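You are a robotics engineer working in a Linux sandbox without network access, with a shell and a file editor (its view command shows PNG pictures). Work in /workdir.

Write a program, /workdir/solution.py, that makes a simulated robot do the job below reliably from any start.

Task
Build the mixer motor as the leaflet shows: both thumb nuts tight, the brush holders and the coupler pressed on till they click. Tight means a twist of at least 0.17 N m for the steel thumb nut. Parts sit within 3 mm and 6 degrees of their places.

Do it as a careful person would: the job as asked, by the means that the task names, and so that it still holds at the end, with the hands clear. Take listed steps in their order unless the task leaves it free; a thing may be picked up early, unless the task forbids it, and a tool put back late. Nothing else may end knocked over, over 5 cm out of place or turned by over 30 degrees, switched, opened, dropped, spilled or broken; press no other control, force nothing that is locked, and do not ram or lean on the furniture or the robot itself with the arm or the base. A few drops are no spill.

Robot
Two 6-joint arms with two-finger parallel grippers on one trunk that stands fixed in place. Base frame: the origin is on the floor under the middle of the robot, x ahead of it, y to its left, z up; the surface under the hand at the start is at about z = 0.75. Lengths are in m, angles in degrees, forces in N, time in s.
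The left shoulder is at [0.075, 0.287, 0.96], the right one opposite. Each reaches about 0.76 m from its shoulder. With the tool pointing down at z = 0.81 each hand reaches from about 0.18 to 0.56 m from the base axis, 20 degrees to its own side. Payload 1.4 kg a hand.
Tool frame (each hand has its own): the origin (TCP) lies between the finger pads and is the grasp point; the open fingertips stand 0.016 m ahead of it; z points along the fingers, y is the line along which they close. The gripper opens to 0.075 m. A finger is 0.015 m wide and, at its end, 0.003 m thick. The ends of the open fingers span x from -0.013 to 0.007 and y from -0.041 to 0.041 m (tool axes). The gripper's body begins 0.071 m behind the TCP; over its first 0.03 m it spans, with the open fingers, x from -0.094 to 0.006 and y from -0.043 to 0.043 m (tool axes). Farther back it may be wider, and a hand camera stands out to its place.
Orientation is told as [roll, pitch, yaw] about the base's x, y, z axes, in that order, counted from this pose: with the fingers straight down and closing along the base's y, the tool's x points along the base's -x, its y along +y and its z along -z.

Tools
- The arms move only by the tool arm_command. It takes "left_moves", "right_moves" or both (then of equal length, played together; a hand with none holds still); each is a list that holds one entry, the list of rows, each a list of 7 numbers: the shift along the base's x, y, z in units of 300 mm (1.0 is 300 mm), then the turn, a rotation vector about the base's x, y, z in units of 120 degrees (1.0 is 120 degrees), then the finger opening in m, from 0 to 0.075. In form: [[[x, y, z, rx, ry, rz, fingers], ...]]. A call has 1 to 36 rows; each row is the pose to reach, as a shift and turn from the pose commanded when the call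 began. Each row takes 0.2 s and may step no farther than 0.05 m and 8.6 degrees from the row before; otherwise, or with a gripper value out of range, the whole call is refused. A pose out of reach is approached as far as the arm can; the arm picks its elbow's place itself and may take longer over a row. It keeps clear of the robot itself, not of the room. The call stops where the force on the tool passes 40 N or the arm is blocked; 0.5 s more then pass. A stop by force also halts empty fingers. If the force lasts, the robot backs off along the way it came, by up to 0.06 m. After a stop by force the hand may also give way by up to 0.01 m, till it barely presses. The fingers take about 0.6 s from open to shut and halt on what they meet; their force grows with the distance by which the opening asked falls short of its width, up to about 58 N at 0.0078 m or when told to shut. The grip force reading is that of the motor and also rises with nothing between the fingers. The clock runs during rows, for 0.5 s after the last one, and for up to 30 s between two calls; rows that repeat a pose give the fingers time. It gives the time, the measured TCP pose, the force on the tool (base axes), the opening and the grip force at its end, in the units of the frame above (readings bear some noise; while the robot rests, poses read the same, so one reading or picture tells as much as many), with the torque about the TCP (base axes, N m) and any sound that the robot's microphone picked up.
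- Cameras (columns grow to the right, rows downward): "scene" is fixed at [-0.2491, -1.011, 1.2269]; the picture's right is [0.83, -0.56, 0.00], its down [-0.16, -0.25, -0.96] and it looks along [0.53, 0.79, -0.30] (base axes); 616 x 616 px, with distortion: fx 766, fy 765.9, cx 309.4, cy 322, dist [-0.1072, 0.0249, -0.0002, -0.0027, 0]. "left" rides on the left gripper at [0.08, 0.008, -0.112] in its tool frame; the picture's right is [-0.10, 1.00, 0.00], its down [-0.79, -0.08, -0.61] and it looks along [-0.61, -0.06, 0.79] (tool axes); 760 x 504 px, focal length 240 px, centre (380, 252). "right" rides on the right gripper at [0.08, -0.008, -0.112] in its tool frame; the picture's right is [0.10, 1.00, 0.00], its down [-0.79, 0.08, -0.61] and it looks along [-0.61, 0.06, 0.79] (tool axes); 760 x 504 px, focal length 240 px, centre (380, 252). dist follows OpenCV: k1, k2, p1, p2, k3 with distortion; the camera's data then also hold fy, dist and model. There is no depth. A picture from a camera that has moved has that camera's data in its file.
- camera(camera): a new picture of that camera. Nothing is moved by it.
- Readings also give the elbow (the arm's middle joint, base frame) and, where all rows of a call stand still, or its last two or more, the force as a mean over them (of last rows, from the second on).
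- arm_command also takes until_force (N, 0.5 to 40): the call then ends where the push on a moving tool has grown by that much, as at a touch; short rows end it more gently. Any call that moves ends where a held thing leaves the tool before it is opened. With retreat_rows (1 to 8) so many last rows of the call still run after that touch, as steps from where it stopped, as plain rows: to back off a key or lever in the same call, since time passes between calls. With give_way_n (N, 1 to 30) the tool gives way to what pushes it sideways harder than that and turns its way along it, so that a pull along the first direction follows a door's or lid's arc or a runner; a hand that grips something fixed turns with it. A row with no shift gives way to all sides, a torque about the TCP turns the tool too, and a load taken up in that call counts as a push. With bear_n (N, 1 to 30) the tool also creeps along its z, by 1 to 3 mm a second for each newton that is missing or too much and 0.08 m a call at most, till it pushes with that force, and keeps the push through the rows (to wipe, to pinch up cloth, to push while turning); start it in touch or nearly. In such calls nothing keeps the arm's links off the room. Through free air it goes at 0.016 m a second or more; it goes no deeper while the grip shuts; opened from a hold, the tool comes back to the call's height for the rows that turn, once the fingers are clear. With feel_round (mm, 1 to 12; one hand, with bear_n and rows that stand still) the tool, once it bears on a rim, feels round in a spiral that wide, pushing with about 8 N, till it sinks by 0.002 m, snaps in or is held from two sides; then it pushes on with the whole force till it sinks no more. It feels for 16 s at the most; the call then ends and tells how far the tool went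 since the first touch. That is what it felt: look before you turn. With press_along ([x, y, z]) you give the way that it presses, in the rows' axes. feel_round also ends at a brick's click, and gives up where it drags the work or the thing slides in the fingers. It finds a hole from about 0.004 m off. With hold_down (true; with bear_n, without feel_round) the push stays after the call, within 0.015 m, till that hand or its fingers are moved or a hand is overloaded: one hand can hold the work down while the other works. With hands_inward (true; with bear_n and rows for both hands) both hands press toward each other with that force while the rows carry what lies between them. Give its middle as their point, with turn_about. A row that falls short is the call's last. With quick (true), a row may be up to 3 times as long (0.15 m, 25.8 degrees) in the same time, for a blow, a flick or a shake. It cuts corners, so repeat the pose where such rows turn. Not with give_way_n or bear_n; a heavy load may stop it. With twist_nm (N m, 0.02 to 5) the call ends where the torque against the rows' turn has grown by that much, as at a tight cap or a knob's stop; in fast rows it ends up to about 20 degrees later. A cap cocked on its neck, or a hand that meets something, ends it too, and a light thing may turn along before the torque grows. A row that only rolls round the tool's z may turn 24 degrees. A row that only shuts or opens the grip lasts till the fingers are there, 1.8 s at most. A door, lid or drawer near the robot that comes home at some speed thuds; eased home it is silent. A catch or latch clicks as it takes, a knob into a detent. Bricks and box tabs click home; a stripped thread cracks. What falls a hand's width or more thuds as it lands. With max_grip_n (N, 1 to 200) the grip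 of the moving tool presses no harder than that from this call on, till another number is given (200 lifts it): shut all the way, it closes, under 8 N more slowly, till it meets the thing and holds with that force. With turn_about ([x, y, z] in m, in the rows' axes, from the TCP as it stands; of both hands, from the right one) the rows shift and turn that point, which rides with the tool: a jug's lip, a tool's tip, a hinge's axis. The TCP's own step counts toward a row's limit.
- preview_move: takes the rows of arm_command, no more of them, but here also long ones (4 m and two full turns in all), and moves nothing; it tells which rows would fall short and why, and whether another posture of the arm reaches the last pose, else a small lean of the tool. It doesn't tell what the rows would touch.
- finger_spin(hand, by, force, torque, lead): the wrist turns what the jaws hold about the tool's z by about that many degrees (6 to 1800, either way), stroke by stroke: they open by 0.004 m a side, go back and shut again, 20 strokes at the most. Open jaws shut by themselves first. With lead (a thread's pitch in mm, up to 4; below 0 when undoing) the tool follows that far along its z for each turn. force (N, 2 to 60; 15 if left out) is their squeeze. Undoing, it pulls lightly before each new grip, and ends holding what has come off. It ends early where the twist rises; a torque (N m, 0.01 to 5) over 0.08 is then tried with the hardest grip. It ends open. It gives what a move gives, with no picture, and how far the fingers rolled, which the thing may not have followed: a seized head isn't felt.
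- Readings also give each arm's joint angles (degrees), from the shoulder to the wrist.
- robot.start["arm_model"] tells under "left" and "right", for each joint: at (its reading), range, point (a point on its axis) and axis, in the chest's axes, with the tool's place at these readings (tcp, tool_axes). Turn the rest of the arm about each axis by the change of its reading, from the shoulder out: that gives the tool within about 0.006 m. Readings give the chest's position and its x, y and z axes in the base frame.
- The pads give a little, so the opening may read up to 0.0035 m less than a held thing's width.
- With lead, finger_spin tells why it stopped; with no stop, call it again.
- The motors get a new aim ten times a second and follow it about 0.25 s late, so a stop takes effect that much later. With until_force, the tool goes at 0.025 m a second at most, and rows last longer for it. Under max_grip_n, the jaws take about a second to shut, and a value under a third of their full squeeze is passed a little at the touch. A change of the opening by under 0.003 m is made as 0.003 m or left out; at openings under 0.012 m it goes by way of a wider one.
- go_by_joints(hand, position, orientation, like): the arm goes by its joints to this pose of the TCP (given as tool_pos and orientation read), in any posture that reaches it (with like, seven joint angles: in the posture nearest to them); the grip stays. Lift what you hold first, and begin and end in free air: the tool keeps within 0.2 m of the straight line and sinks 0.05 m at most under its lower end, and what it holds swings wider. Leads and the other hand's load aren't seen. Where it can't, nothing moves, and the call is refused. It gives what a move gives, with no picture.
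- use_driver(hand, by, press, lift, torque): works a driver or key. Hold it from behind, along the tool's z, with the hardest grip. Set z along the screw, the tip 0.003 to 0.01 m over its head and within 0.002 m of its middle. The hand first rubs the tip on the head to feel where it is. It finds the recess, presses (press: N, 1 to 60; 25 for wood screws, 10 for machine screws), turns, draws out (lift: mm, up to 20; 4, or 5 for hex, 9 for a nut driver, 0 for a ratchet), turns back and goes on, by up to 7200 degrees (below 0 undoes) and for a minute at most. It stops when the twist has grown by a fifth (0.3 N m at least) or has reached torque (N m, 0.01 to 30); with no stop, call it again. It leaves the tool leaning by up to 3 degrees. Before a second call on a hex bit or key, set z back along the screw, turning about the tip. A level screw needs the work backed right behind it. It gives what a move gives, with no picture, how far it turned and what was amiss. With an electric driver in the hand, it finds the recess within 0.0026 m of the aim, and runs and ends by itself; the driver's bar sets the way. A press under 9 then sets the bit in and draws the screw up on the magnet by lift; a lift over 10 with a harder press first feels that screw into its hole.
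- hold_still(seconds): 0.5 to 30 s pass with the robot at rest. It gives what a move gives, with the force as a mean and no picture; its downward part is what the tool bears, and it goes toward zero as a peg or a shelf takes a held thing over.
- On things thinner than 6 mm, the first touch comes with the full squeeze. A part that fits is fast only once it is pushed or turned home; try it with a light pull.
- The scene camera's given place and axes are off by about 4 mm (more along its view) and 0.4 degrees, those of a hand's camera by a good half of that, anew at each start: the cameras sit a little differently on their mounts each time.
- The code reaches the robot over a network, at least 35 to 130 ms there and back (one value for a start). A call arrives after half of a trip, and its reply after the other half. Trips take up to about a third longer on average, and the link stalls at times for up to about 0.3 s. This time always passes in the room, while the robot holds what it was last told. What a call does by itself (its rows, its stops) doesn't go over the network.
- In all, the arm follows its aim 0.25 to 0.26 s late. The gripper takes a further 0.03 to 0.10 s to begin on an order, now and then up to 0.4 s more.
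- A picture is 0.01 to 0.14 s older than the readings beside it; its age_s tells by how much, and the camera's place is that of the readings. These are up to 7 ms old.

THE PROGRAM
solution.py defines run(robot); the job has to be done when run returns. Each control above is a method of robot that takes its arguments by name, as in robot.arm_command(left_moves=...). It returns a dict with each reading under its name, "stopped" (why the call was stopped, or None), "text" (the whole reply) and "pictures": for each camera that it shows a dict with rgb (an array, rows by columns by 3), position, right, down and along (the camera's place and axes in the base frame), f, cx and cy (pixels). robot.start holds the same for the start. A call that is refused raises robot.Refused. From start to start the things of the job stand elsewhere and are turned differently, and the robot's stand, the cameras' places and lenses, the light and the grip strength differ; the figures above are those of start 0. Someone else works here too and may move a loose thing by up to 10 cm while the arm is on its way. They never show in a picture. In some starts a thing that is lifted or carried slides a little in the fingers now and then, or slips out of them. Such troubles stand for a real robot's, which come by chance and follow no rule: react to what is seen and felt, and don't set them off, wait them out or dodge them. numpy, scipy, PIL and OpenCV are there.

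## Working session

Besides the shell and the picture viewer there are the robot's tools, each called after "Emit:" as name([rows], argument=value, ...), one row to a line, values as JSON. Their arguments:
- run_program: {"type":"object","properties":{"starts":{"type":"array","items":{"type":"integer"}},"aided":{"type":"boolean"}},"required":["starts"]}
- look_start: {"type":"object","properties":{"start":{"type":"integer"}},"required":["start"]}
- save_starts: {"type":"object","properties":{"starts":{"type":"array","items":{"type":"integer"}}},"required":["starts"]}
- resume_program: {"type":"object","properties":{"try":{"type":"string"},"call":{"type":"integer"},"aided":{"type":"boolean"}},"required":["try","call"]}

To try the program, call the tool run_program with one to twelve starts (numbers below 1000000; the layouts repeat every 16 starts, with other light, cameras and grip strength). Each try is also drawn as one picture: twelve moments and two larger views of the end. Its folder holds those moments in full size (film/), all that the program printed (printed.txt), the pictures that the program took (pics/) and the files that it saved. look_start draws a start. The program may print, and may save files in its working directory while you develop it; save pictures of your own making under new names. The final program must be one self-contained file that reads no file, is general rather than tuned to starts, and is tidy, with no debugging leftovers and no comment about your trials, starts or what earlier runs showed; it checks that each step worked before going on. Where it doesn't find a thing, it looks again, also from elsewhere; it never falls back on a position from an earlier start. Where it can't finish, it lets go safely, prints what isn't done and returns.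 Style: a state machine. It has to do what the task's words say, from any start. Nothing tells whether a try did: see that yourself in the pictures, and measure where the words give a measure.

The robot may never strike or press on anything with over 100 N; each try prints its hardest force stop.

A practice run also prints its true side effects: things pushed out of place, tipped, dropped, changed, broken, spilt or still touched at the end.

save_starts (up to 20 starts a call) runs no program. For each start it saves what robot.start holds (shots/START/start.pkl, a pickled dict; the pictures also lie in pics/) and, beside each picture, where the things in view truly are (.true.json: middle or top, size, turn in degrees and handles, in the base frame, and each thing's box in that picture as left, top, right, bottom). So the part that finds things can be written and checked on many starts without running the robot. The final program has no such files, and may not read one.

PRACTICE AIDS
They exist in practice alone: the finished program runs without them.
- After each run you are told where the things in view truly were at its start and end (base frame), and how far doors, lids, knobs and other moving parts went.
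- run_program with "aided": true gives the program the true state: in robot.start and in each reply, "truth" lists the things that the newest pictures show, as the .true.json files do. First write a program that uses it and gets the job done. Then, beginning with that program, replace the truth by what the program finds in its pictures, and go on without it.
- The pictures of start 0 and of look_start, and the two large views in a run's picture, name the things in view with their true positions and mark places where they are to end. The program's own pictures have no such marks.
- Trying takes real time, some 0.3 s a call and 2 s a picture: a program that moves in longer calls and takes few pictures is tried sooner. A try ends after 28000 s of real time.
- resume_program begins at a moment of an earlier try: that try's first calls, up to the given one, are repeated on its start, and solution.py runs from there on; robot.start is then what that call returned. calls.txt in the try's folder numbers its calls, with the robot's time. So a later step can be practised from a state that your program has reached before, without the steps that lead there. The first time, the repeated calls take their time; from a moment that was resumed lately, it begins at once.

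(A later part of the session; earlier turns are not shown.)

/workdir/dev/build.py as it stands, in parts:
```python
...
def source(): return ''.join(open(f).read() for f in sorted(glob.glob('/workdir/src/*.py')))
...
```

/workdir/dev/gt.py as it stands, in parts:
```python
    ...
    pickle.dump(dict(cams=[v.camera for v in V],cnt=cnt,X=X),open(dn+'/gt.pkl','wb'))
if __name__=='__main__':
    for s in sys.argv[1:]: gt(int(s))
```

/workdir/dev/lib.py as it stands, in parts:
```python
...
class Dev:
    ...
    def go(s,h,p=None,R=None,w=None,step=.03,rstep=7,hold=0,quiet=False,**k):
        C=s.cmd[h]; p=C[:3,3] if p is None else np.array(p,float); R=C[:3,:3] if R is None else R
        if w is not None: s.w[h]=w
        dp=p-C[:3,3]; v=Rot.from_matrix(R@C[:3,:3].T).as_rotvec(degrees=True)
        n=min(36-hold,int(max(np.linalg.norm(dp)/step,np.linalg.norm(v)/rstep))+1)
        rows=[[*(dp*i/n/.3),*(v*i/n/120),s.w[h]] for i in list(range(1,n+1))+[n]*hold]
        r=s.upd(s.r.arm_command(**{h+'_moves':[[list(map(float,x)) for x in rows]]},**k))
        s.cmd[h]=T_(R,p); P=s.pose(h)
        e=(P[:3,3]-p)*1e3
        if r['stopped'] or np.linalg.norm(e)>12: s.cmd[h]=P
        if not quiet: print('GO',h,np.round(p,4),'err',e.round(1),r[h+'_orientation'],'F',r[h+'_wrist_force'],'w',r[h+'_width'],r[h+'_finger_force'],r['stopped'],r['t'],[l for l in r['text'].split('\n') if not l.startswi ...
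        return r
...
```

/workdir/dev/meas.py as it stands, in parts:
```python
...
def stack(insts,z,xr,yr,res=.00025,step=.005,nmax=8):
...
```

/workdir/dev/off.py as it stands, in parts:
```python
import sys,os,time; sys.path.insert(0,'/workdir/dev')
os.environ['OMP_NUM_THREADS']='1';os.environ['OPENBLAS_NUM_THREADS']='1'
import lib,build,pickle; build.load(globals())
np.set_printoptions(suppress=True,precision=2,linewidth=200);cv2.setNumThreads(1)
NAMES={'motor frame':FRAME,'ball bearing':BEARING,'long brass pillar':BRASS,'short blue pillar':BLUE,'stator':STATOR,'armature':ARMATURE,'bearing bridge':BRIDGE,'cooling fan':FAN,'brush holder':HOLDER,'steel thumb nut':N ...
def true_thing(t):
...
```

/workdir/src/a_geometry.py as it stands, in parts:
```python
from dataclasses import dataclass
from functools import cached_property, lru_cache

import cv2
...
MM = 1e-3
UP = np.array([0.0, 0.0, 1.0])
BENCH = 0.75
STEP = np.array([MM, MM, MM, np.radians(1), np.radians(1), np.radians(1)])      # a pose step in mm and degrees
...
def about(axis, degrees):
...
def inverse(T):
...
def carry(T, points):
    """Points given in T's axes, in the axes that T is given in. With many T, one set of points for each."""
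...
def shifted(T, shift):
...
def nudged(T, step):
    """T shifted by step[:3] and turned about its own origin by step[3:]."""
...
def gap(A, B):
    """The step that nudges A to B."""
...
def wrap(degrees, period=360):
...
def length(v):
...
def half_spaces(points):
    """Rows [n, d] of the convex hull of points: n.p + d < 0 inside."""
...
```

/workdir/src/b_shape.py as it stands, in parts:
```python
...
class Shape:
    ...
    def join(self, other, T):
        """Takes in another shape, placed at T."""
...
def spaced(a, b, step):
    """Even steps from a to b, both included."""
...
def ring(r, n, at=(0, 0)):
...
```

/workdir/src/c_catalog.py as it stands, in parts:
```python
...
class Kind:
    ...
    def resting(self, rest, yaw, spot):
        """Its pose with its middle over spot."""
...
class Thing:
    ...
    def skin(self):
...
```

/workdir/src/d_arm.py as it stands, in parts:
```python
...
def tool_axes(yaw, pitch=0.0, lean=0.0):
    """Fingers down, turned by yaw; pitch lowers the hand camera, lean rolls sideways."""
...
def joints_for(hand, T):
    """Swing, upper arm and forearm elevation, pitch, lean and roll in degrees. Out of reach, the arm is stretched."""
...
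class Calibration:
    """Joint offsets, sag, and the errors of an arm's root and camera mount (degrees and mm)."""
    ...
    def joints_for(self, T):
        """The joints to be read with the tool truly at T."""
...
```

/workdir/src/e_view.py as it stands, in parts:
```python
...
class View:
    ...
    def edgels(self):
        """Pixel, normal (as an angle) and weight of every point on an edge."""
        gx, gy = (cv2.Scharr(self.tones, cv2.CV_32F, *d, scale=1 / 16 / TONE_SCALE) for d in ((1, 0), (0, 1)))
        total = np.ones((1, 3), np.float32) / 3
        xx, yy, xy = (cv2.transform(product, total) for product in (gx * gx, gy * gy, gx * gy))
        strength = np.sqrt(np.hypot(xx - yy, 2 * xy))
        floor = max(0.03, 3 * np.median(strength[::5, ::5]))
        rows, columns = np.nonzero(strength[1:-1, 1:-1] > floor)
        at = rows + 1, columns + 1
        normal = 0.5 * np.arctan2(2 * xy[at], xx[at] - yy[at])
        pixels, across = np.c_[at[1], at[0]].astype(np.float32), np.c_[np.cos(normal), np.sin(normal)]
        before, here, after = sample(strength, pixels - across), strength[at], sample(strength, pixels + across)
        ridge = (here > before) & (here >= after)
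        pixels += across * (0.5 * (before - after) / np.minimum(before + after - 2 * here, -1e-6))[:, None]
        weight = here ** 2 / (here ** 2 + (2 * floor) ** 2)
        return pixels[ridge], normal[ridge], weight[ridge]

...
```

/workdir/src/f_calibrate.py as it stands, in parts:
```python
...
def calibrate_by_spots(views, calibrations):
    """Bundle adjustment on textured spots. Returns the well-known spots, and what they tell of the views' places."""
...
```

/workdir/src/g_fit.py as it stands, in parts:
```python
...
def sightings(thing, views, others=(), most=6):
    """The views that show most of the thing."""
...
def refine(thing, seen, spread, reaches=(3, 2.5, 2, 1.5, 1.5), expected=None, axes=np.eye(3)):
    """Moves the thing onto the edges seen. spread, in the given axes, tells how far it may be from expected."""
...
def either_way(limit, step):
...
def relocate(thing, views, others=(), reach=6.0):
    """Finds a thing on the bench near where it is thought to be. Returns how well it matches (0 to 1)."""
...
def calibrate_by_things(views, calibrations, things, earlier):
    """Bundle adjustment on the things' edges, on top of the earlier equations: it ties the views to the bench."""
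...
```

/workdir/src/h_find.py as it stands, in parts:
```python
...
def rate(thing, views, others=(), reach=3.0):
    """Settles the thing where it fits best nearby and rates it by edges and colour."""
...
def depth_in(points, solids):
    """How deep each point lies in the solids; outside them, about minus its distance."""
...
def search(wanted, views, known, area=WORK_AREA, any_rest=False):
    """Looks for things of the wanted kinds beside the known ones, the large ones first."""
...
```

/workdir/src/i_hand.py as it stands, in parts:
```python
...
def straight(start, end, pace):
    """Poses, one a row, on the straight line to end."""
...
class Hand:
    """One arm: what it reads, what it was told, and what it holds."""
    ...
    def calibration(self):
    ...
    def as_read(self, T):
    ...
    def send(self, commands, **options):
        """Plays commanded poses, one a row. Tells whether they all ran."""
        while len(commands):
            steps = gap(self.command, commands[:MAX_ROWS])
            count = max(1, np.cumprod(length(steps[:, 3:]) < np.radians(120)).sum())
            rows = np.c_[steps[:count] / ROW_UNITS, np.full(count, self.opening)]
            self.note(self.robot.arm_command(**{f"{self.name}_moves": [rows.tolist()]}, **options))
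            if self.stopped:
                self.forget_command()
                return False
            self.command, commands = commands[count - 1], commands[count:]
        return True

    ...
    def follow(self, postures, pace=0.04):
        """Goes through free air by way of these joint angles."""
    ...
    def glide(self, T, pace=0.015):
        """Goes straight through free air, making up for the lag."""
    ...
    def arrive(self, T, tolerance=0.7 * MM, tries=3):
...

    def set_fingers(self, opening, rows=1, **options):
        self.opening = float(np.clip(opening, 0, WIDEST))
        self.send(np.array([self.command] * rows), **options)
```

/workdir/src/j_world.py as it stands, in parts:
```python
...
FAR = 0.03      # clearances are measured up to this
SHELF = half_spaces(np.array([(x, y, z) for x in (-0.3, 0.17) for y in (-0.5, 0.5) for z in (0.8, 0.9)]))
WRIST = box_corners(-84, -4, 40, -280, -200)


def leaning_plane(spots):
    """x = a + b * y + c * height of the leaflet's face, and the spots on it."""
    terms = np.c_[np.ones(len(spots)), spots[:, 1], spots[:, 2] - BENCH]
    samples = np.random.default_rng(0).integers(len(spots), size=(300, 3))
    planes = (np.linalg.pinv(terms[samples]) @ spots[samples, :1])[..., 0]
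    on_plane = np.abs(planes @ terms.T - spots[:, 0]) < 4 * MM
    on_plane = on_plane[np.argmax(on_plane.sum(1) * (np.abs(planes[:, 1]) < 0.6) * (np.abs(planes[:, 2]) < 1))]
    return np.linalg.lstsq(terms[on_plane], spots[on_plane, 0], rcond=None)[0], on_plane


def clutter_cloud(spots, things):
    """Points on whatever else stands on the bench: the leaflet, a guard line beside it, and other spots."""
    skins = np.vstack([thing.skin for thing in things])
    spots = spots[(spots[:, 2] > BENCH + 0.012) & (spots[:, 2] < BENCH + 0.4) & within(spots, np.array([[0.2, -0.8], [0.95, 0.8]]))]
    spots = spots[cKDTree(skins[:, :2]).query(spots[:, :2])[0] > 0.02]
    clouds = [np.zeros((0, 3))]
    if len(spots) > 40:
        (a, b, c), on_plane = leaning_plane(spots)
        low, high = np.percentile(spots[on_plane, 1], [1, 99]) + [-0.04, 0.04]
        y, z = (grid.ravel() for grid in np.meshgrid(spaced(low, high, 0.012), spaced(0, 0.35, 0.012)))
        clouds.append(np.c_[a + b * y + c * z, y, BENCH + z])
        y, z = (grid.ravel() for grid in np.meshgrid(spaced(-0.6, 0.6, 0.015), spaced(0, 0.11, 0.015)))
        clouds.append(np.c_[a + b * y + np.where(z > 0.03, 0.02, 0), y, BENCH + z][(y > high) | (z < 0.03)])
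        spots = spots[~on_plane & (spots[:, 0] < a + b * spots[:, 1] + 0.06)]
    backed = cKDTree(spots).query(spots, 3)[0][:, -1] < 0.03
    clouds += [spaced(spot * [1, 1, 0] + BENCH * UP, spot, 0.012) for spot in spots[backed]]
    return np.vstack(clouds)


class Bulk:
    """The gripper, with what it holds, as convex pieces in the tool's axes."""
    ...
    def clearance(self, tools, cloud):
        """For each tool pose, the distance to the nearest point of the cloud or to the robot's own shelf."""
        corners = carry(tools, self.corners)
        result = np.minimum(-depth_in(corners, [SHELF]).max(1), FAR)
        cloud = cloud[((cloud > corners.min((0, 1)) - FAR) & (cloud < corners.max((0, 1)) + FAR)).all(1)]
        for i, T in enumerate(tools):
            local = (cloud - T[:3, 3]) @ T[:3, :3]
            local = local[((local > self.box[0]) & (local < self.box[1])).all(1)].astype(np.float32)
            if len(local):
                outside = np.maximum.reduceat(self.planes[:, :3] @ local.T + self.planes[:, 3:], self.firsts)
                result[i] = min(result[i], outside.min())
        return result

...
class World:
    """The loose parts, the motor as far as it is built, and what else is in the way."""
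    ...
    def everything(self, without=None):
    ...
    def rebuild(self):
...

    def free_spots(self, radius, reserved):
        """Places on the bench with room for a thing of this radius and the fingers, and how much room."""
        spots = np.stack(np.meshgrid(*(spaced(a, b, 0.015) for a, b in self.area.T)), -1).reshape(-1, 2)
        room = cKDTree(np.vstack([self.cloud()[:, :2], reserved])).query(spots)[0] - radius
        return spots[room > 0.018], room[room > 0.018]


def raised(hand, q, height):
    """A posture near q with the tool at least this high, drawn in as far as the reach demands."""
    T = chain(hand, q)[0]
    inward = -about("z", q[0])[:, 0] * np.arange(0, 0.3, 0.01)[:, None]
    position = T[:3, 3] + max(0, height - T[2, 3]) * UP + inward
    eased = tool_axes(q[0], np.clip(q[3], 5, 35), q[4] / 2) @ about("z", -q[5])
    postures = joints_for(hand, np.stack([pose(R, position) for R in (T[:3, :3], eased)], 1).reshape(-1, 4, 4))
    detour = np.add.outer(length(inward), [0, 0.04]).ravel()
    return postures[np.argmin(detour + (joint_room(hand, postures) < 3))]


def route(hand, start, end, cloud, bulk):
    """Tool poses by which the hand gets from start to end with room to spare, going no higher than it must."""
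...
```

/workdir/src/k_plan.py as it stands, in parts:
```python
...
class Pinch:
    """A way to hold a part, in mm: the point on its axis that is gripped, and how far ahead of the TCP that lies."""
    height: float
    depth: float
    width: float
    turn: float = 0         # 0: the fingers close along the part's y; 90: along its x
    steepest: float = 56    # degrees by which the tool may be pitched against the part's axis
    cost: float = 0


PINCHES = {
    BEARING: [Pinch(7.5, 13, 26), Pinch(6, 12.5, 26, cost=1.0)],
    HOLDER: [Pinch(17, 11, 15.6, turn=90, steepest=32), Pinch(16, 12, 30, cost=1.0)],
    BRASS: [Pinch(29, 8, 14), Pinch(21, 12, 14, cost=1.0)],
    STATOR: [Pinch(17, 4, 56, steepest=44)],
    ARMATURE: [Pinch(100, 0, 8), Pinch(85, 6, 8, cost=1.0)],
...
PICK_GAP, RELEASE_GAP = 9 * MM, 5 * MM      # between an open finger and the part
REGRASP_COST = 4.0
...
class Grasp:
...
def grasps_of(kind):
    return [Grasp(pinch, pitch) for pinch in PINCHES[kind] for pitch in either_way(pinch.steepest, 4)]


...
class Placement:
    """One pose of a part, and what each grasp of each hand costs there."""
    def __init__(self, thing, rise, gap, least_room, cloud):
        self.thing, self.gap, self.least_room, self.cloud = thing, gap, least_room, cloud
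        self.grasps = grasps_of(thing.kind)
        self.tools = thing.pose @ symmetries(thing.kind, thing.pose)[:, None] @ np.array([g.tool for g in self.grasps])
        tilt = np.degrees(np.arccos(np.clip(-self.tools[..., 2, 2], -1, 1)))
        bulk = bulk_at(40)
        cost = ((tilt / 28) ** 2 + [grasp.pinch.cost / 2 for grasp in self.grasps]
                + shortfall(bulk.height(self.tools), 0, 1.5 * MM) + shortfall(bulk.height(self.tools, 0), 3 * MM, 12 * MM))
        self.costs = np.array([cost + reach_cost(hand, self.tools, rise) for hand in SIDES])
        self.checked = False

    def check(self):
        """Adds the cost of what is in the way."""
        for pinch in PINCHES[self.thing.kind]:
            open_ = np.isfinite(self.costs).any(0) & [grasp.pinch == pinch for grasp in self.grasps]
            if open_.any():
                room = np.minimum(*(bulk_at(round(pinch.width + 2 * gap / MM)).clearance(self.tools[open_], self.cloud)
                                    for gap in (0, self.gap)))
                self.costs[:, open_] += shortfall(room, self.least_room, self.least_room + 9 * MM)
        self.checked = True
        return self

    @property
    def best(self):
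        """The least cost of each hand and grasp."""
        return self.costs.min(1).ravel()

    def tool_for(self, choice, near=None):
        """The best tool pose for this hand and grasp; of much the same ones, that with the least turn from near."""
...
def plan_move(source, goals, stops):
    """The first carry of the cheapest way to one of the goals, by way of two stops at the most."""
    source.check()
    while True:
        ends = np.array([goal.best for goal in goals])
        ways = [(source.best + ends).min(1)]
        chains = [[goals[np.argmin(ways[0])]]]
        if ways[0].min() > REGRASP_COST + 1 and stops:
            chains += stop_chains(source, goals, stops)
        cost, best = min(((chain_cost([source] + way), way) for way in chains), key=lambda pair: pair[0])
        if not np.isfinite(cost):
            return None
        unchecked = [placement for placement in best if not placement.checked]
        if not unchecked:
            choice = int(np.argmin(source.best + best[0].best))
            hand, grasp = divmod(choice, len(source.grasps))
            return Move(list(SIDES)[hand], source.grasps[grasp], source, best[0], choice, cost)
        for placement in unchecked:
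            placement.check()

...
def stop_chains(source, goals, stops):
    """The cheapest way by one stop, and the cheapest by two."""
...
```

```bash
cd /workdir; python3 - <<'EOF'
s=open('src/j_world.py').read()
s=s.replace("""SHELF = half_spaces(np.array([(x, y, z) for x in (-0.3, 0.17) for y in (-0.5, 0.5) for z in (0.8, 0.9)]))
""","")
s=s.replace('''def leaning_plane(''','''def robot_cloud():
    """Points on the robot's own shelf, arm bases and mast."""
    shelf = [(x, y, 0.85) for x in spaced(0.08, 0.164, 0.02) for y in spaced(-0.437, 0.437, 0.012)]
    front = [(0.164, y, z) for z in (0.797, 0.815, 0.833) for y in spaced(-0.437, 0.437, 0.012)]
    posts = [(*spot, z) for at in ((0.06, 0.3), (0.06, -0.3), (0, 0))
             for spot in ring(0.05, 10, at) for z in spaced(0.86, 1.1, 0.025)]
    return np.array(shelf + front + posts)


def leaning_plane(''')
s=s.replace("    clouds = [np.zeros((0, 3))]","    clouds = [robot_cloud()]")
s=s.replace("point of the cloud or to the robot's own shelf.","point of the cloud.").replace("""        corners = carry(tools, self.corners)
        result = np.minimum(-depth_in(corners, [SHELF]).max(1), FAR)
""","""        corners, result = carry(tools, self.corners), np.full(len(tools), FAR)
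""")
open('src/j_world.py','w').write(s)
s=open('src/k_plan.py').read()
s=s.replace("""    return [Grasp(pinch, pitch) for pinch in PINCHES[kind] for pitch in either_way(pinch.steepest, 4)]""","""    pitches = np.r_[either_way(56, 4), -90, -78, -66, 66, 78, 90]
    return [Grasp(pinch, pitch) for pinch in PINCHES[kind] for pitch in pitches if abs(pitch) <= pinch.steepest]""").replace("steepest: float = 56 ","steepest: float = 90 ")
s=s.replace("""    source.check()
    while True:
        ends = np.array([goal.best for goal in goals])
        ways = [(source.best + ends).min(1)]
        chains = [[goals[np.argmin(ways[0])]]]
        if ways[0].min() > REGRASP_COST + 1 and stops:
            chains += stop_chains(source, goals, stops)
""","""    source.check()
    while True:
        direct = (source.best + np.array([goal.best for goal in goals])).min(1)
        chains = [[goals[np.argmin(direct)]]]
        if direct.min() > REGRASP_COST + 1 and stops():
            chains += stop_chains(source, goals, stops())
""")
s=s.replace("""        self.checked = False

""","""        self.best = self.costs.min(1).ravel()       # for each hand and grasp
        self.checked = False

""").replace("""        self.checked = True
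        return self

    @property
    def best(self):
        \"\"\"The least cost of each hand and grasp.\"\"\"
        return self.costs.min(1).ravel()
""","""        self.best, self.checked = self.costs.min(1).ravel(), True
        return self
""").replace("    source.check()\n    while","    stops = lru_cache(stops)\n    source.check()\n    while").replace("self.thing, self.gap, self.least_room, self.cloud = thing, gap, least_room, cloud","self.thing, self.rise, self.gap, self.least_room, self.cloud = thing, rise, gap, least_room, cloud")
open('src/k_plan.py','w').write(s)
EOF
cat > src/l_job.py <<'EOF'


# ---------------------------------------------------------------- the leaflet's steps

@dataclass(eq=False)
class Step:
    kind: Kind
    seat: tuple             # where the part's origin belongs, in mm in the frame's axes
    entry: float            # its height where it first meets what guides it
    release: float = 0      # how far over the seat it may be let go
    on_shaft: bool = False

    def pose(self, height=None):
        x, y, z = self.seat
        return pose(position=np.array([x, y, z if height is None else height]) * MM)


SHAFT_TOP = 139.6
STAGES = [
    [Step(BEARING, (0, 0, 16.6), 22.5, release=2.5)],
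    [Step(HOLDER, (0, side * SOCKET_Y, 19), 28) for side in (1, -1)],
    [Step(BRASS, (side * STUD_X, 0, 12), STUD_TOP) for side in (1, -1)],
    [Step(STATOR, (0, 0, 45), STUD_TOP - 5)],
    [Step(ARMATURE, (0, 0, 16.6), 78)],
    [Step(BLUE, (side * STUD_X, 0, 72.5), STUD_TOP) for side in (1, -1)],
    [Step(BRIDGE, (0, 0, 92.5), SHAFT_TOP, on_shaft=True)],
    [Step(NUT, (side * STUD_X, 0, 99.5), STUD_TOP, release=4) for side in (1, -1)],
    [Step(BEARING, (0, 0, 99.5), SHAFT_TOP, release=2.5, on_shaft=True)],
    [Step(FAN, (0, 0, 109.5), SHAFT_TOP, on_shaft=True)],
    [Step(COUPLER, (0, 0, 127.5), SHAFT_TOP, on_shaft=True)],
]

# x, y (to the hand's own side), yaw, pitch and lean of the tool for the first look round
SURVEY = [(0.30, 0.34, 0, 0, 0), (0.45, 0.36, 0, 25, 0), (0.42, 0.44, -75, 5, 0), (0.36, 0.26, 0, 5, 25),
          (0.43, 0.26, -85, 0, 0), (0.45, 0.20, 0, 25, 0), (0.41, 0.08, -95, 5, 10), (0.43, 0.03, -10, 25, 0),
          (0.30, 0.08, -20, 0, 0), (0.38, 0.13, 55, 5, -10), (0.43, 0.30, 75, 0, -10), (0.36, 0.30, 10, 10, -25)]
IN_HAND = np.array([0.6, 0.4, 0.6, 0.3, 1.0, 0.3])      # how far a held part may have shifted, in the tool's axes


def survey_pose(hand, x, y, yaw, pitch, lean, height=0.93):
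    side = SIDES[hand]
    return pose(tool_axes(side * yaw, pitch, side * lean), [x, side * y, height])


def parking(hand):
    return survey_pose(hand, 0.24, 0.45, 30, 0, 0, 1.0)


def hover_rise(thing):
    """How far over its grasp the hand stops to look at a thing on the bench."""
    return min(thing.skin[:, 2].max() - BENCH, 0.038) + 0.016


class State(Enum):
    SURVEY = auto()
    PLAN = auto()
    FIND = auto()
    PICK = auto()
    SET_DOWN = auto()
    FIT = auto()
    PRESS = auto()
    TIGHTEN = auto()
    CHECK = auto()
    RECOVER = auto()
    FINISH = auto()
    END = auto()


class Job:
    """The state machine: each state is a method that returns the next state."""

    def __init__(self, robot):
        self.robot = robot
        self.calibrations = {name: Calibration(name) for name in SIDES}
        self.hands = {name: Hand(robot, name, self.calibrations) for name in SIDES}
        self.hand = None        # the one that is not parked
        self.world = self.move = self.step = None
        self.stages = [list(stage) for stage in STAGES]
        self.state = State.SURVEY

    def advance(self):
        self.state = getattr(self, self.state.name.lower())()

    # ------------------------------------------------------------ getting about

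    def travel(self, goal):
        hand = self.hand
        bulk = Bulk(max(hand.width, hand.opening), hand.load)
        tools = route(hand.name, hand.tool, goal, self.world.cloud(), bulk)
        hand.follow(list(hand.calibration.joints_for(tools)))

    def use(self, name):
        if self.hand is not None and self.hand.name != name:
            self.travel(parking(self.hand.name))
        self.hand = self.hands[name]
        return self.hand

    # ------------------------------------------------------------ states

    def survey(self):
        views = []
        for hand in self.hands.values():
            if hand.read[2, 3] < 0.95:
                hand.glide(shifted(hand.tool, (0.96 - hand.read[2, 3]) * UP), 0.03)
        for name, hand in self.hands.items():
            hand.opening = 0.03
            hand.follow([joints_for(name, parking(name))])
        for name, hand in self.hands.items():
            for place in SURVEY:
                hand.follow([joints_for(name, survey_pose(name, *place))], 0.045)
                views.append(hand.look())
            hand.follow([joints_for(name, parking(name))])
        spots, equations = calibrate_by_spots(views, self.calibrations)
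        things = search([kind for kind in KINDS for _ in range(kind.count)], views, [])
        calibrate_by_things(views, self.calibrations, things, equations)
        self.world = World(things, spots)
        return State.PLAN

    def stops_for(self, thing):
        """Places on the bench where the thing may be put down to be gripped anew."""
        kind, cloud = thing.kind, self.world.cloud(thing)
        spots = self.world.free_spots(thing)
        stops = []
        for tip, lift in {kind.rests[0] if not thing.turns else (0, 0), next(r for r in kind.rests if r[0] == thing.rest[0])}:
            rests = [(tip, lift)] if tip or not thing.rest[0] else [(tip + 5, lift + 0.6), (tip - 5, lift + 0.6)]
            yaws = np.arange(0, kind.period or 360, 30) if kind.period or tip else [0]
            yaws = np.arange(0, 360, 30) if tip or len(rests) > 1 else yaws
            for rest, yaw, spot in product(rests[:1], yaws, spots):
                stop = Thing(kind, kind.resting(rest, yaw, spot), (tip, lift))
                stops.append(Placement(stop, hover_rise(stop), PICK_GAP, 5 * MM, cloud))
        return stops

    def plan(self):
        self.stages = [stage for stage in self.stages if stage]
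        if not self.stages:
            return State.FINISH
        world, moves = self.world, []
        for thing in (thing for thing in world.things if thing.kind is self.stages[0][0].kind):
            cloud = world.cloud(thing)
            goals = {Placement(Thing(step.kind, world.motor.pose @ step.pose(step.seat[2] + step.release)),
                               (step.entry + 14 - step.seat[2] - step.release) * MM, RELEASE_GAP, 0.5 * MM, cloud): step
                     for step in self.stages[0]}
            move = plan_move(Placement(thing, hover_rise(thing), PICK_GAP, 3 * MM, cloud), list(goals), lambda: self.stops_for(thing))
            if move:
                moves.append((move, goals.get(move.target)))
        if not moves:
            return State.FINISH
        self.move, self.step = min(moves, key=lambda pair: pair[0].cost)
        return State.PICK

    def pick(self):
        move, hand, thing = self.move, self.use(self.move.hand), self.move.source.thing
        tool = move.source.tool_for(move.choice, hand.tool)
        on_thing, others = inverse(thing.pose) @ tool, self.world.everything(thing)
        hand.opening = min(move.grasp.width + 2 * PICK_GAP, WIDEST)
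        self.travel(shifted(tool, move.source.rise * UP))
        if rate(thing, [hand.look()], others, 8) < FOUND:
            return State.FIND
        tool = thing.pose @ on_thing
        for height in (move.source.rise - 0.012, 0.012, 0.004):
            hand.glide(shifted(tool, height * UP))
        hand.arrive(tool, 0.8 * MM, 2)
        hand.set_fingers(max(move.grasp.width - 9 * MM, 0))
        view = hand.look()
        relocate(thing, [view], others, 3)
        self.world.things.remove(thing)
        hand.load = Thing(thing.kind, inverse(view.tool) @ thing.pose @ on_thing @ inverse(move.grasp.tool))
        hand.glide(shifted(tool, move.source.rise * UP))
        return State.FIT if self.step else State.SET_DOWN

    def target_pose(self):
        move = self.move
        return move.target.tool_for(move.choice, self.hand.tool) @ inverse(move.grasp.tool)

    def see_load(self, view):
        hand = self.hand
        held = Thing(hand.load.kind, view.tool @ hand.load.pose)
        seen = sightings(held, [view], self.world.everything())
        match = refine(held, seen, IN_HAND, axes=view.tool[:3, :3]) if seen else 0
        hand.load.pose = inverse(view.tool) @ held.pose
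        return match

    def see_motor(self, view, others=()):
        return relocate(self.world.motor, [view], list(others) + self.world.things, 4)

    def set_down(self):
        hand, target, place = self.hand, self.move.target, self.target_pose()
        self.travel(shifted(place @ inverse(hand.load.pose), target.rise * UP))
        self.see_load(hand.look())
        tool = place @ inverse(hand.load.pose)
        for height in (target.rise - 0.012, 0.012, 0.004, 0.0, -0.0015):
            hand.glide(shifted(tool, height * UP))
        hand.set_fingers(self.move.grasp.width + 2 * PICK_GAP)
        hand.load = None
        hand.glide(shifted(tool, target.rise * UP))
        thing = Thing(target.thing.kind, target.thing.settled, target.thing.rest)
        if rate(thing, [hand.look()], self.world.everything(), 8) < FOUND:
            return State.FIND
        self.world.things.append(thing)
        return State.PLAN

    def fit(self):
        hand, step, motor = self.hand, self.step, self.world.motor
        spin = pose((inverse(motor.pose) @ self.target_pose())[:3, :3])

        def tool_at(height):
            return motor.pose @ step.pose(height) @ spin @ inverse(hand.load.pose)

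        self.travel(tool_at(step.entry + 18))
        hand.glide(tool_at(step.entry + 11))
        view = hand.look()
        self.see_load(view)
        self.see_motor(view, [hand.held])
        hand.glide(tool_at(step.entry + 6))
        bottom = step.seat[2] + step.release
        heights = [h for h in step.entry + np.array([3, 0, -3, -6]) if h > bottom]
        heights += list(spaced(heights[-1], bottom - 2, 10)[1:])
        for height in heights:
            if not hand.feel_to(tool_at(height), steer=height >= step.entry):
                break
        hand.look()
        if step.kind in (HOLDER, COUPLER):
            return State.PRESS
        if step.kind is NUT:
            return State.TIGHTEN
        return State.CHECK

    def check(self):
        hand, step = self.hand, self.step
        hand.set_fingers(self.move.grasp.width + 2 * RELEASE_GAP)
        hand.load = None
        hand.glide(shifted(hand.tool, min(self.move.target.rise, 0.06) * UP))
        view = hand.look()
        self.world.fitted.append(Thing(step.kind, step.pose()))
        self.world.rebuild()
        self.stages[0].remove(step)
        return State.PLAN

    def finish(self):
        return State.END


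def run(robot):
    job = Job(robot)
    while job.state is not State.END:
        job.advance()
EOF
python3 - <<'EOF'
s=open('/workdir/src/a_geometry.py').read()
s=s.replace("from functools import cached_property, lru_cache\n","from enum import Enum, auto\nfrom functools import cached_property, lru_cache\nfrom itertools import product\n")
open('/workdir/src/a_geometry.py','w').write(s)
s=open('/workdir/src/e_view.py').read()
s=s.replace("for product in (gx * gx, gy * gy, gx * gy))","for term in (gx * gx, gy * gy, gx * gy))").replace("cv2.transform(product, total)","cv2.transform(term, total)")
open('/workdir/src/e_view.py','w').write(s)
s=open('/workdir/src/i_hand.py').read()
s=s.replace('''    def set_fingers(''','''    def feel_to(self, T, steer=True):
        """A step down that may meet something. Tells whether the tool got there."""
        aim = self.as_read(T)
        self.send(straight(self.command, nudged(aim, self.lag), 0.006))
        miss = gap(self.read, aim)
        if steer:
            self.lag = self.lag + miss * [0.8, 0.8, 0, 0.8, 0.8, 0.8]
        return not self.stopped and miss[2] > -4.5 * MM

    def set_fingers(''')
open('/workdir/src/i_hand.py','w').write(s)
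s=open('/workdir/src/j_world.py').read()
old=s[s.index("    def free_spots"):s.index("def raised")]
s=s.replace(old,'''    def free_spots(self, thing, reserved=np.zeros((0, 2)), count=24):
        """Well-spread places on the bench with the most room for the thing and the fingers."""
        spots = np.stack(np.meshgrid(*(spaced(a, b, 0.012) for a, b in self.area.T)), -1).reshape(-1, 2)
        room = cKDTree(np.vstack([self.cloud(thing)[:, :2], reserved])).query(spots)[0] - thing.kind.radius
        room = np.minimum(room, 0.05) - 0.01 * np.abs(spots[:, 1])
        chosen = []
        while len(chosen) < count and room.max() > 0.018:
            chosen.append(spots[np.argmax(room)])
            room[length(spots - chosen[-1]) < 0.05] = 0
        return chosen


''')
open('/workdir/src/j_world.py','w').write(s)
EOF
cat > dev/harness.py <<'EOF'
# dev harness: logs, checkpoints, truth comparison. solution.py stub: from harness import run
import sys,os,time,re,glob,traceback,io; sys.path.insert(0,'/workdir/dev')
os.environ['OMP_NUM_THREADS']='1';os.environ['OPENBLAS_NUM_THREADS']='1'
import lib,build,pickle; build.load(globals())
np.set_printoptions(suppress=True,precision=2,linewidth=200);cv2.setNumThreads(1)
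NAMES={'motor frame':FRAME,'ball bearing':BEARING,'long brass pillar':BRASS,'short blue pillar':BLUE,'stator':STATOR,'armature':ARMATURE,'bearing bridge':BRIDGE,'cooling fan':FAN,'brush holder':HOLDER,'steel thumb nut':NUT,'black coupler':COUPLER,'peg board':BOARD}
STD=('left_','right_','chest','t:')
class Proxy:
    def __init__(s,robot): s.r=robot;s.start=robot.start;s.Refused=robot.Refused;s.n=0;s.truth={};s.t=0;s.job=None;s.last=None;s.log=[]
    def __getattr__(s,name):
        def call(**k):
            r=getattr(s.r,name)(**k);s.n+=1;s.last=r;s.t=r.get('t',s.t)
            if r.get('truth'): s.truth=r['truth']
            extra=[l for l in r['text'].split('\n') if l.strip() and not l.startswith(STD)]
            if name!='camera' and (r.get('stopped') or name!='arm_command' or any('joints allow' not in l for l in extra)): print('   #%d'%s.n,name,{a:b for a,b in k.items() if 'moves' not in a},r.get('stopped'),[l[:400] for l in extra if 'joints allow' not in l])
            return r
        return call
def ident(o):
    if isinstance(o,Proxy): return 'robot'
    if isinstance(o,Kind) and o in KINDS: return 'K%d'%KINDS.index(o)
    if isinstance(o,Step):
        for i,st in enumerate(STAGES):
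            if o in st: return 'S%d,%d'%(i,st.index(o))
class P(pickle.Pickler):
    def persistent_id(s,o): return ident(o)
def load_job(f,robot):
    class U(pickle.Unpickler):
        def persistent_load(s,i): return robot if i=='robot' else KINDS[int(i[1:])] if i[0]=='K' else STAGES[int(i[1:].split(',')[0])][int(i.split(',')[1])]
        def find_class(s,m,n): return globals()[n] if m in('harness','__main__','off') else super().find_class(m,n)
    return U(open(f,'rb')).load()
def truth_in_frame(R,kinds=None):
    f=[t for t in R.truth if t['name']=='motor frame']
    if not f: return 'no frame in view'
    f=f[0];F=pose(about('z',f['yaw']),[*f['centre'][:2],.75]);out=[]
    for t in R.truth:
        p=carry(inverse(F),np.array(t['centre']))*1e3
        if t is not f and abs(p[0])<62 and abs(p[1])<45 and (kinds is None or NAMES.get(t['name']) in kinds): out.append('%s (%.1f %.1f z0 %.1f) t%s y%d'%(t['name'].split()[-1],p[0],p[1],p[2]-t['size'][2]*500,t['tilt'],wrap(t['yaw']-f['yaw'])))
    return 'frame %s %s t%s: '%(f['centre'][:2],f['yaw'],f['tilt'])+'; '.join(out)
def wrapm(cls,name,after):
    f=getattr(cls,name)
    def g(self,*a,**k):
        b=after(self,None,a,k,None,True);r=f(self,*a,**k);after(self,r,a,k,b,False);return r
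    setattr(cls,name,g)
def install(R):
    def send(h,r,a,k,b,pre):
        if pre: return (h.command.copy(),h.read.copy())
        R.log.append(dict(n=R.n,t=R.t,hand=h.name,c0=b[0],r0=b[1],rows=np.array(a[0][-3:]),c=h.command,r=h.read,F=h.force,w=h.width,load=h.load.kind.name if h.load else None,state=R.job.state.name))
    wrapm(Hand,'send',send)
    def feel(h,r,a,k,b,pre):
        if not pre: print('   #%d feel'%R.n,'z %.1f'%((inverse(R.job.world.motor.pose)@h.held.pose)[2,3]*1e3 if h.load else h.tool[2,3]*1e3-750),'miss',gap(h.tool,a[0])/STEP,'F',h.force,r)
    wrapm(Hand,'feel_to',feel)
    def arr(h,r,a,k,b,pre):
        if not pre: print('   #%d arrive miss'%R.n,gap(h.tool,a[0])/STEP)
    wrapm(Hand,'arrive',arr)
    def fing(h,r,a,k,b,pre):
        if not pre: print('   #%d fingers %.1f -> %.1f'%(R.n,a[0]*1e3,h.width*1e3),R.last[h.name+'_finger_force'])
    wrapm(Hand,'set_fingers',fing)
    def look(h,v,a,k,b,pre):
        if pre: return
        v.n=R.n;R.view=v;os.makedirs('v',exist_ok=True)
        pickle.dump(dict(png=cv2.imencode('.png',v.rgb)[1],f=v.focal,hand=v.hand,joints=v.joints,opening=v.opening,cal=h.calibration.values,truth=R.truth,state=R.job.state.name),open('v/%04d.pkl'%R.n,'wb'))
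    wrapm(Hand,'look',look)
    def load(j,r,a,k,b,pre):
        if pre: return j.hand.load.pose.copy()
        H=j.hand.held;tr=[t for t in R.truth if NAMES.get(t['name']) is H.kind];e=min([(np.array(t['centre'])-H.middle)*1e3 for t in tr],key=length) if tr else None
        print('   #%d load match %.2f'%(R.n,r),'shift',gap(b,j.hand.load.pose)/STEP,'truth-est',e,[t['tilt'] for t in tr])
    wrapm(Job,'see_load',load)
    def mot(j,r,a,k,b,pre):
        if pre: return j.world.motor.pose.copy()
        tr=[t for t in R.truth if t['name']=='motor frame'];print('   #%d motor match %.2f'%(R.n,r),'shift',gap(b,j.world.motor.pose)/STEP,'truth-est',tr and (np.array(tr[0]['centre'][:2])-j.world.motor.pose[:2,3])*1e3)
    wrapm(Job,'see_motor',mot)
def run(robot):
    out=sys.stdout;sys.stdout=open('out.txt','w',buffering=1);R=Proxy(robot);cfg={}
    exec(open('/workdir/dev/cfg.py').read(),globals(),cfg);globals().update(cfg)
    start=int(os.getcwd().split('start')[-1].split('_')[0].split('/')[0]);job=None
    if robot.start.get('t',0)>0 or 't' not in robot.start:
        f=cfg['RESUME'];job=load_job(f,R);R.n=int(os.path.basename(f).split('_')[0]);print('resumed',f)
        if job.world: job.world.rebuild()
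    else: job=Job(R)
    R.job=job;install(R);os.makedirs('ck',exist_ok=True);t0=time.time()
    try:
        while job.state is not State.END:
            st=job.state;m=job.move
            if m is not None:
                for p in (m.source,m.target): p.cloud=None
            with open('ck/%04d_%s.pkl'%(R.n,st.name),'wb') as f: P(f).dump(job)
            print('== #%d %s t=%.0f real=%.0f cpu=%.0f'%(R.n,st.name,R.t,time.time()-t0,time.process_time()),'%s %s pitch %d turn %d cost %.1f -> %s'%(m.source.thing.kind.name,m.hand,m.grasp.pitch,m.grasp.pinch.turn,m.cost,job.step.seat if job.step else (m.target.thing.middle,m.target.thing.rest)) if st is State.PICK else '')
            if cfg.get('hook') and cfg['hook'](job,R): break
            job.advance()
            if st.name in('CHECK','PRESS','TIGHTEN','FIT') and R.truth: print('   TRUTH',truth_in_frame(R))
    except Exception: traceback.print_exc(file=sys.stdout);print(traceback.format_exc()[-600:],file=out)
    pickle.dump(R.log,open('moves.pkl','wb'));print('end',job.state,'left',sum(map(len,job.stages)),'t',R.t,'calls',R.n,'real',round(time.time()-t0),file=out)
EOF
cat > dev/cfg.py <<'EOF'
def hook(job,R): return job.state.name in('PRESS','FIND')
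EOF
cat > solution.py <<'EOF'
import sys; sys.path.insert(0,'/workdir/dev')
from harness import run
EOF
cd dev; cat > t6.py <<'EOF'
from off import *
class Rb: start={f'{h}_{k}':v for h in SIDES for k,v in dict(orientation=[0,0,0],tool_pos=[.3,SIDES[h]*.3,1],width=.07,wrist_force=[0,0,0]).items()}
for s in map(int,sys.argv[1:]):
    L,V,cal,spots,TT=survey(s);j=Job(Rb);j.world=W=World(TT,spots)
    while True:
        t0=time.time();st=j.plan()
        if st is not State.PICK: print(st,j.stages and j.stages[0][0].kind.name);break
        m=j.move;t=m.source.thing;print(t.kind.name,t.middle,m.hand,m.grasp.pitch,m.grasp.pinch.turn,round(m.cost,1),joints_for(m.hand,m.source.tool_for(m.choice)).round(0),joints_for(m.hand,m.target.tool_for(m.choice)).round(0),j.step.seat if j.step else (m.target.thing.middle,m.target.thing.rest),round(time.time()-t0,1))
        W.things.remove(t)
        if j.step: W.fitted.append(Thing(t.kind,j.step.pose()));W.rebuild();j.stages[0].remove(j.step)
        else: u=m.target.thing;W.things.append(Thing(u.kind,u.settled,u.rest))
EOF
timeout 500 python3 t6.py 7
```

```text
bearing [0.4  0.31 0.76] left 0 0 5.9 [  9.  55. -41.   0.   0.  59.] [-70.  29. -18.   0.   0. -20.] (array([ 0.23, -0.12,  0.76]), (0, 0)) 2.8
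bearing [ 0.23 -0.12  0.76] right -8 0 1.9 [ 50.  59. -47.  -8.  -1.  10.] [ 28.  50. -34.  -2.   8. -77.] (0, 0, 16.6) 1.9
brush holder [ 0.31 -0.47  0.76] right -44 0 12.3 [-20.  72. -70.  35. -32. -38.] [-55.  46. -57. -34.  21. -28.] (array([ 0.23, -0.4 ,  0.76]), (0, 0)) 2.6
brush holder [ 0.23 -0.4   0.76] right 0 90 1.0 [-25.  76. -52.   0.   0.  25.] [ 27.  52. -31.   0.   0. -76.] (0, -28, 19) 1.2
State.FINISH brush holder
```

```bash
cd /workdir; wc -l src/*.py dev/*.py
```

```text
    90 src/a_geometry.py
   118 src/b_shape.py
   157 src/c_catalog.py
   130 src/d_arm.py
   122 src/e_view.py
   112 src/f_calibrate.py
   145 src/g_fit.py
   149 src/h_find.py
   124 src/i_hand.py
   139 src/j_world.py
   162 src/k_plan.py
   246 src/l_job.py
     5 dev/build.py
     1 dev/cfg.py
    49 dev/collect.py
    27 dev/gt.py
    92 dev/harness.py
    25 dev/layouts.py
   113 dev/lib.py
    87 dev/meas.py
    52 dev/model_test.py
    31 dev/off.py
    64 dev/sfm.py
    26 dev/t1.py
    11 dev/t2.py
    18 dev/t3.py
    19 dev/t4.py
     9 dev/t5.py
    11 dev/t6.py
    15 dev/tile.py
  2349 total
```

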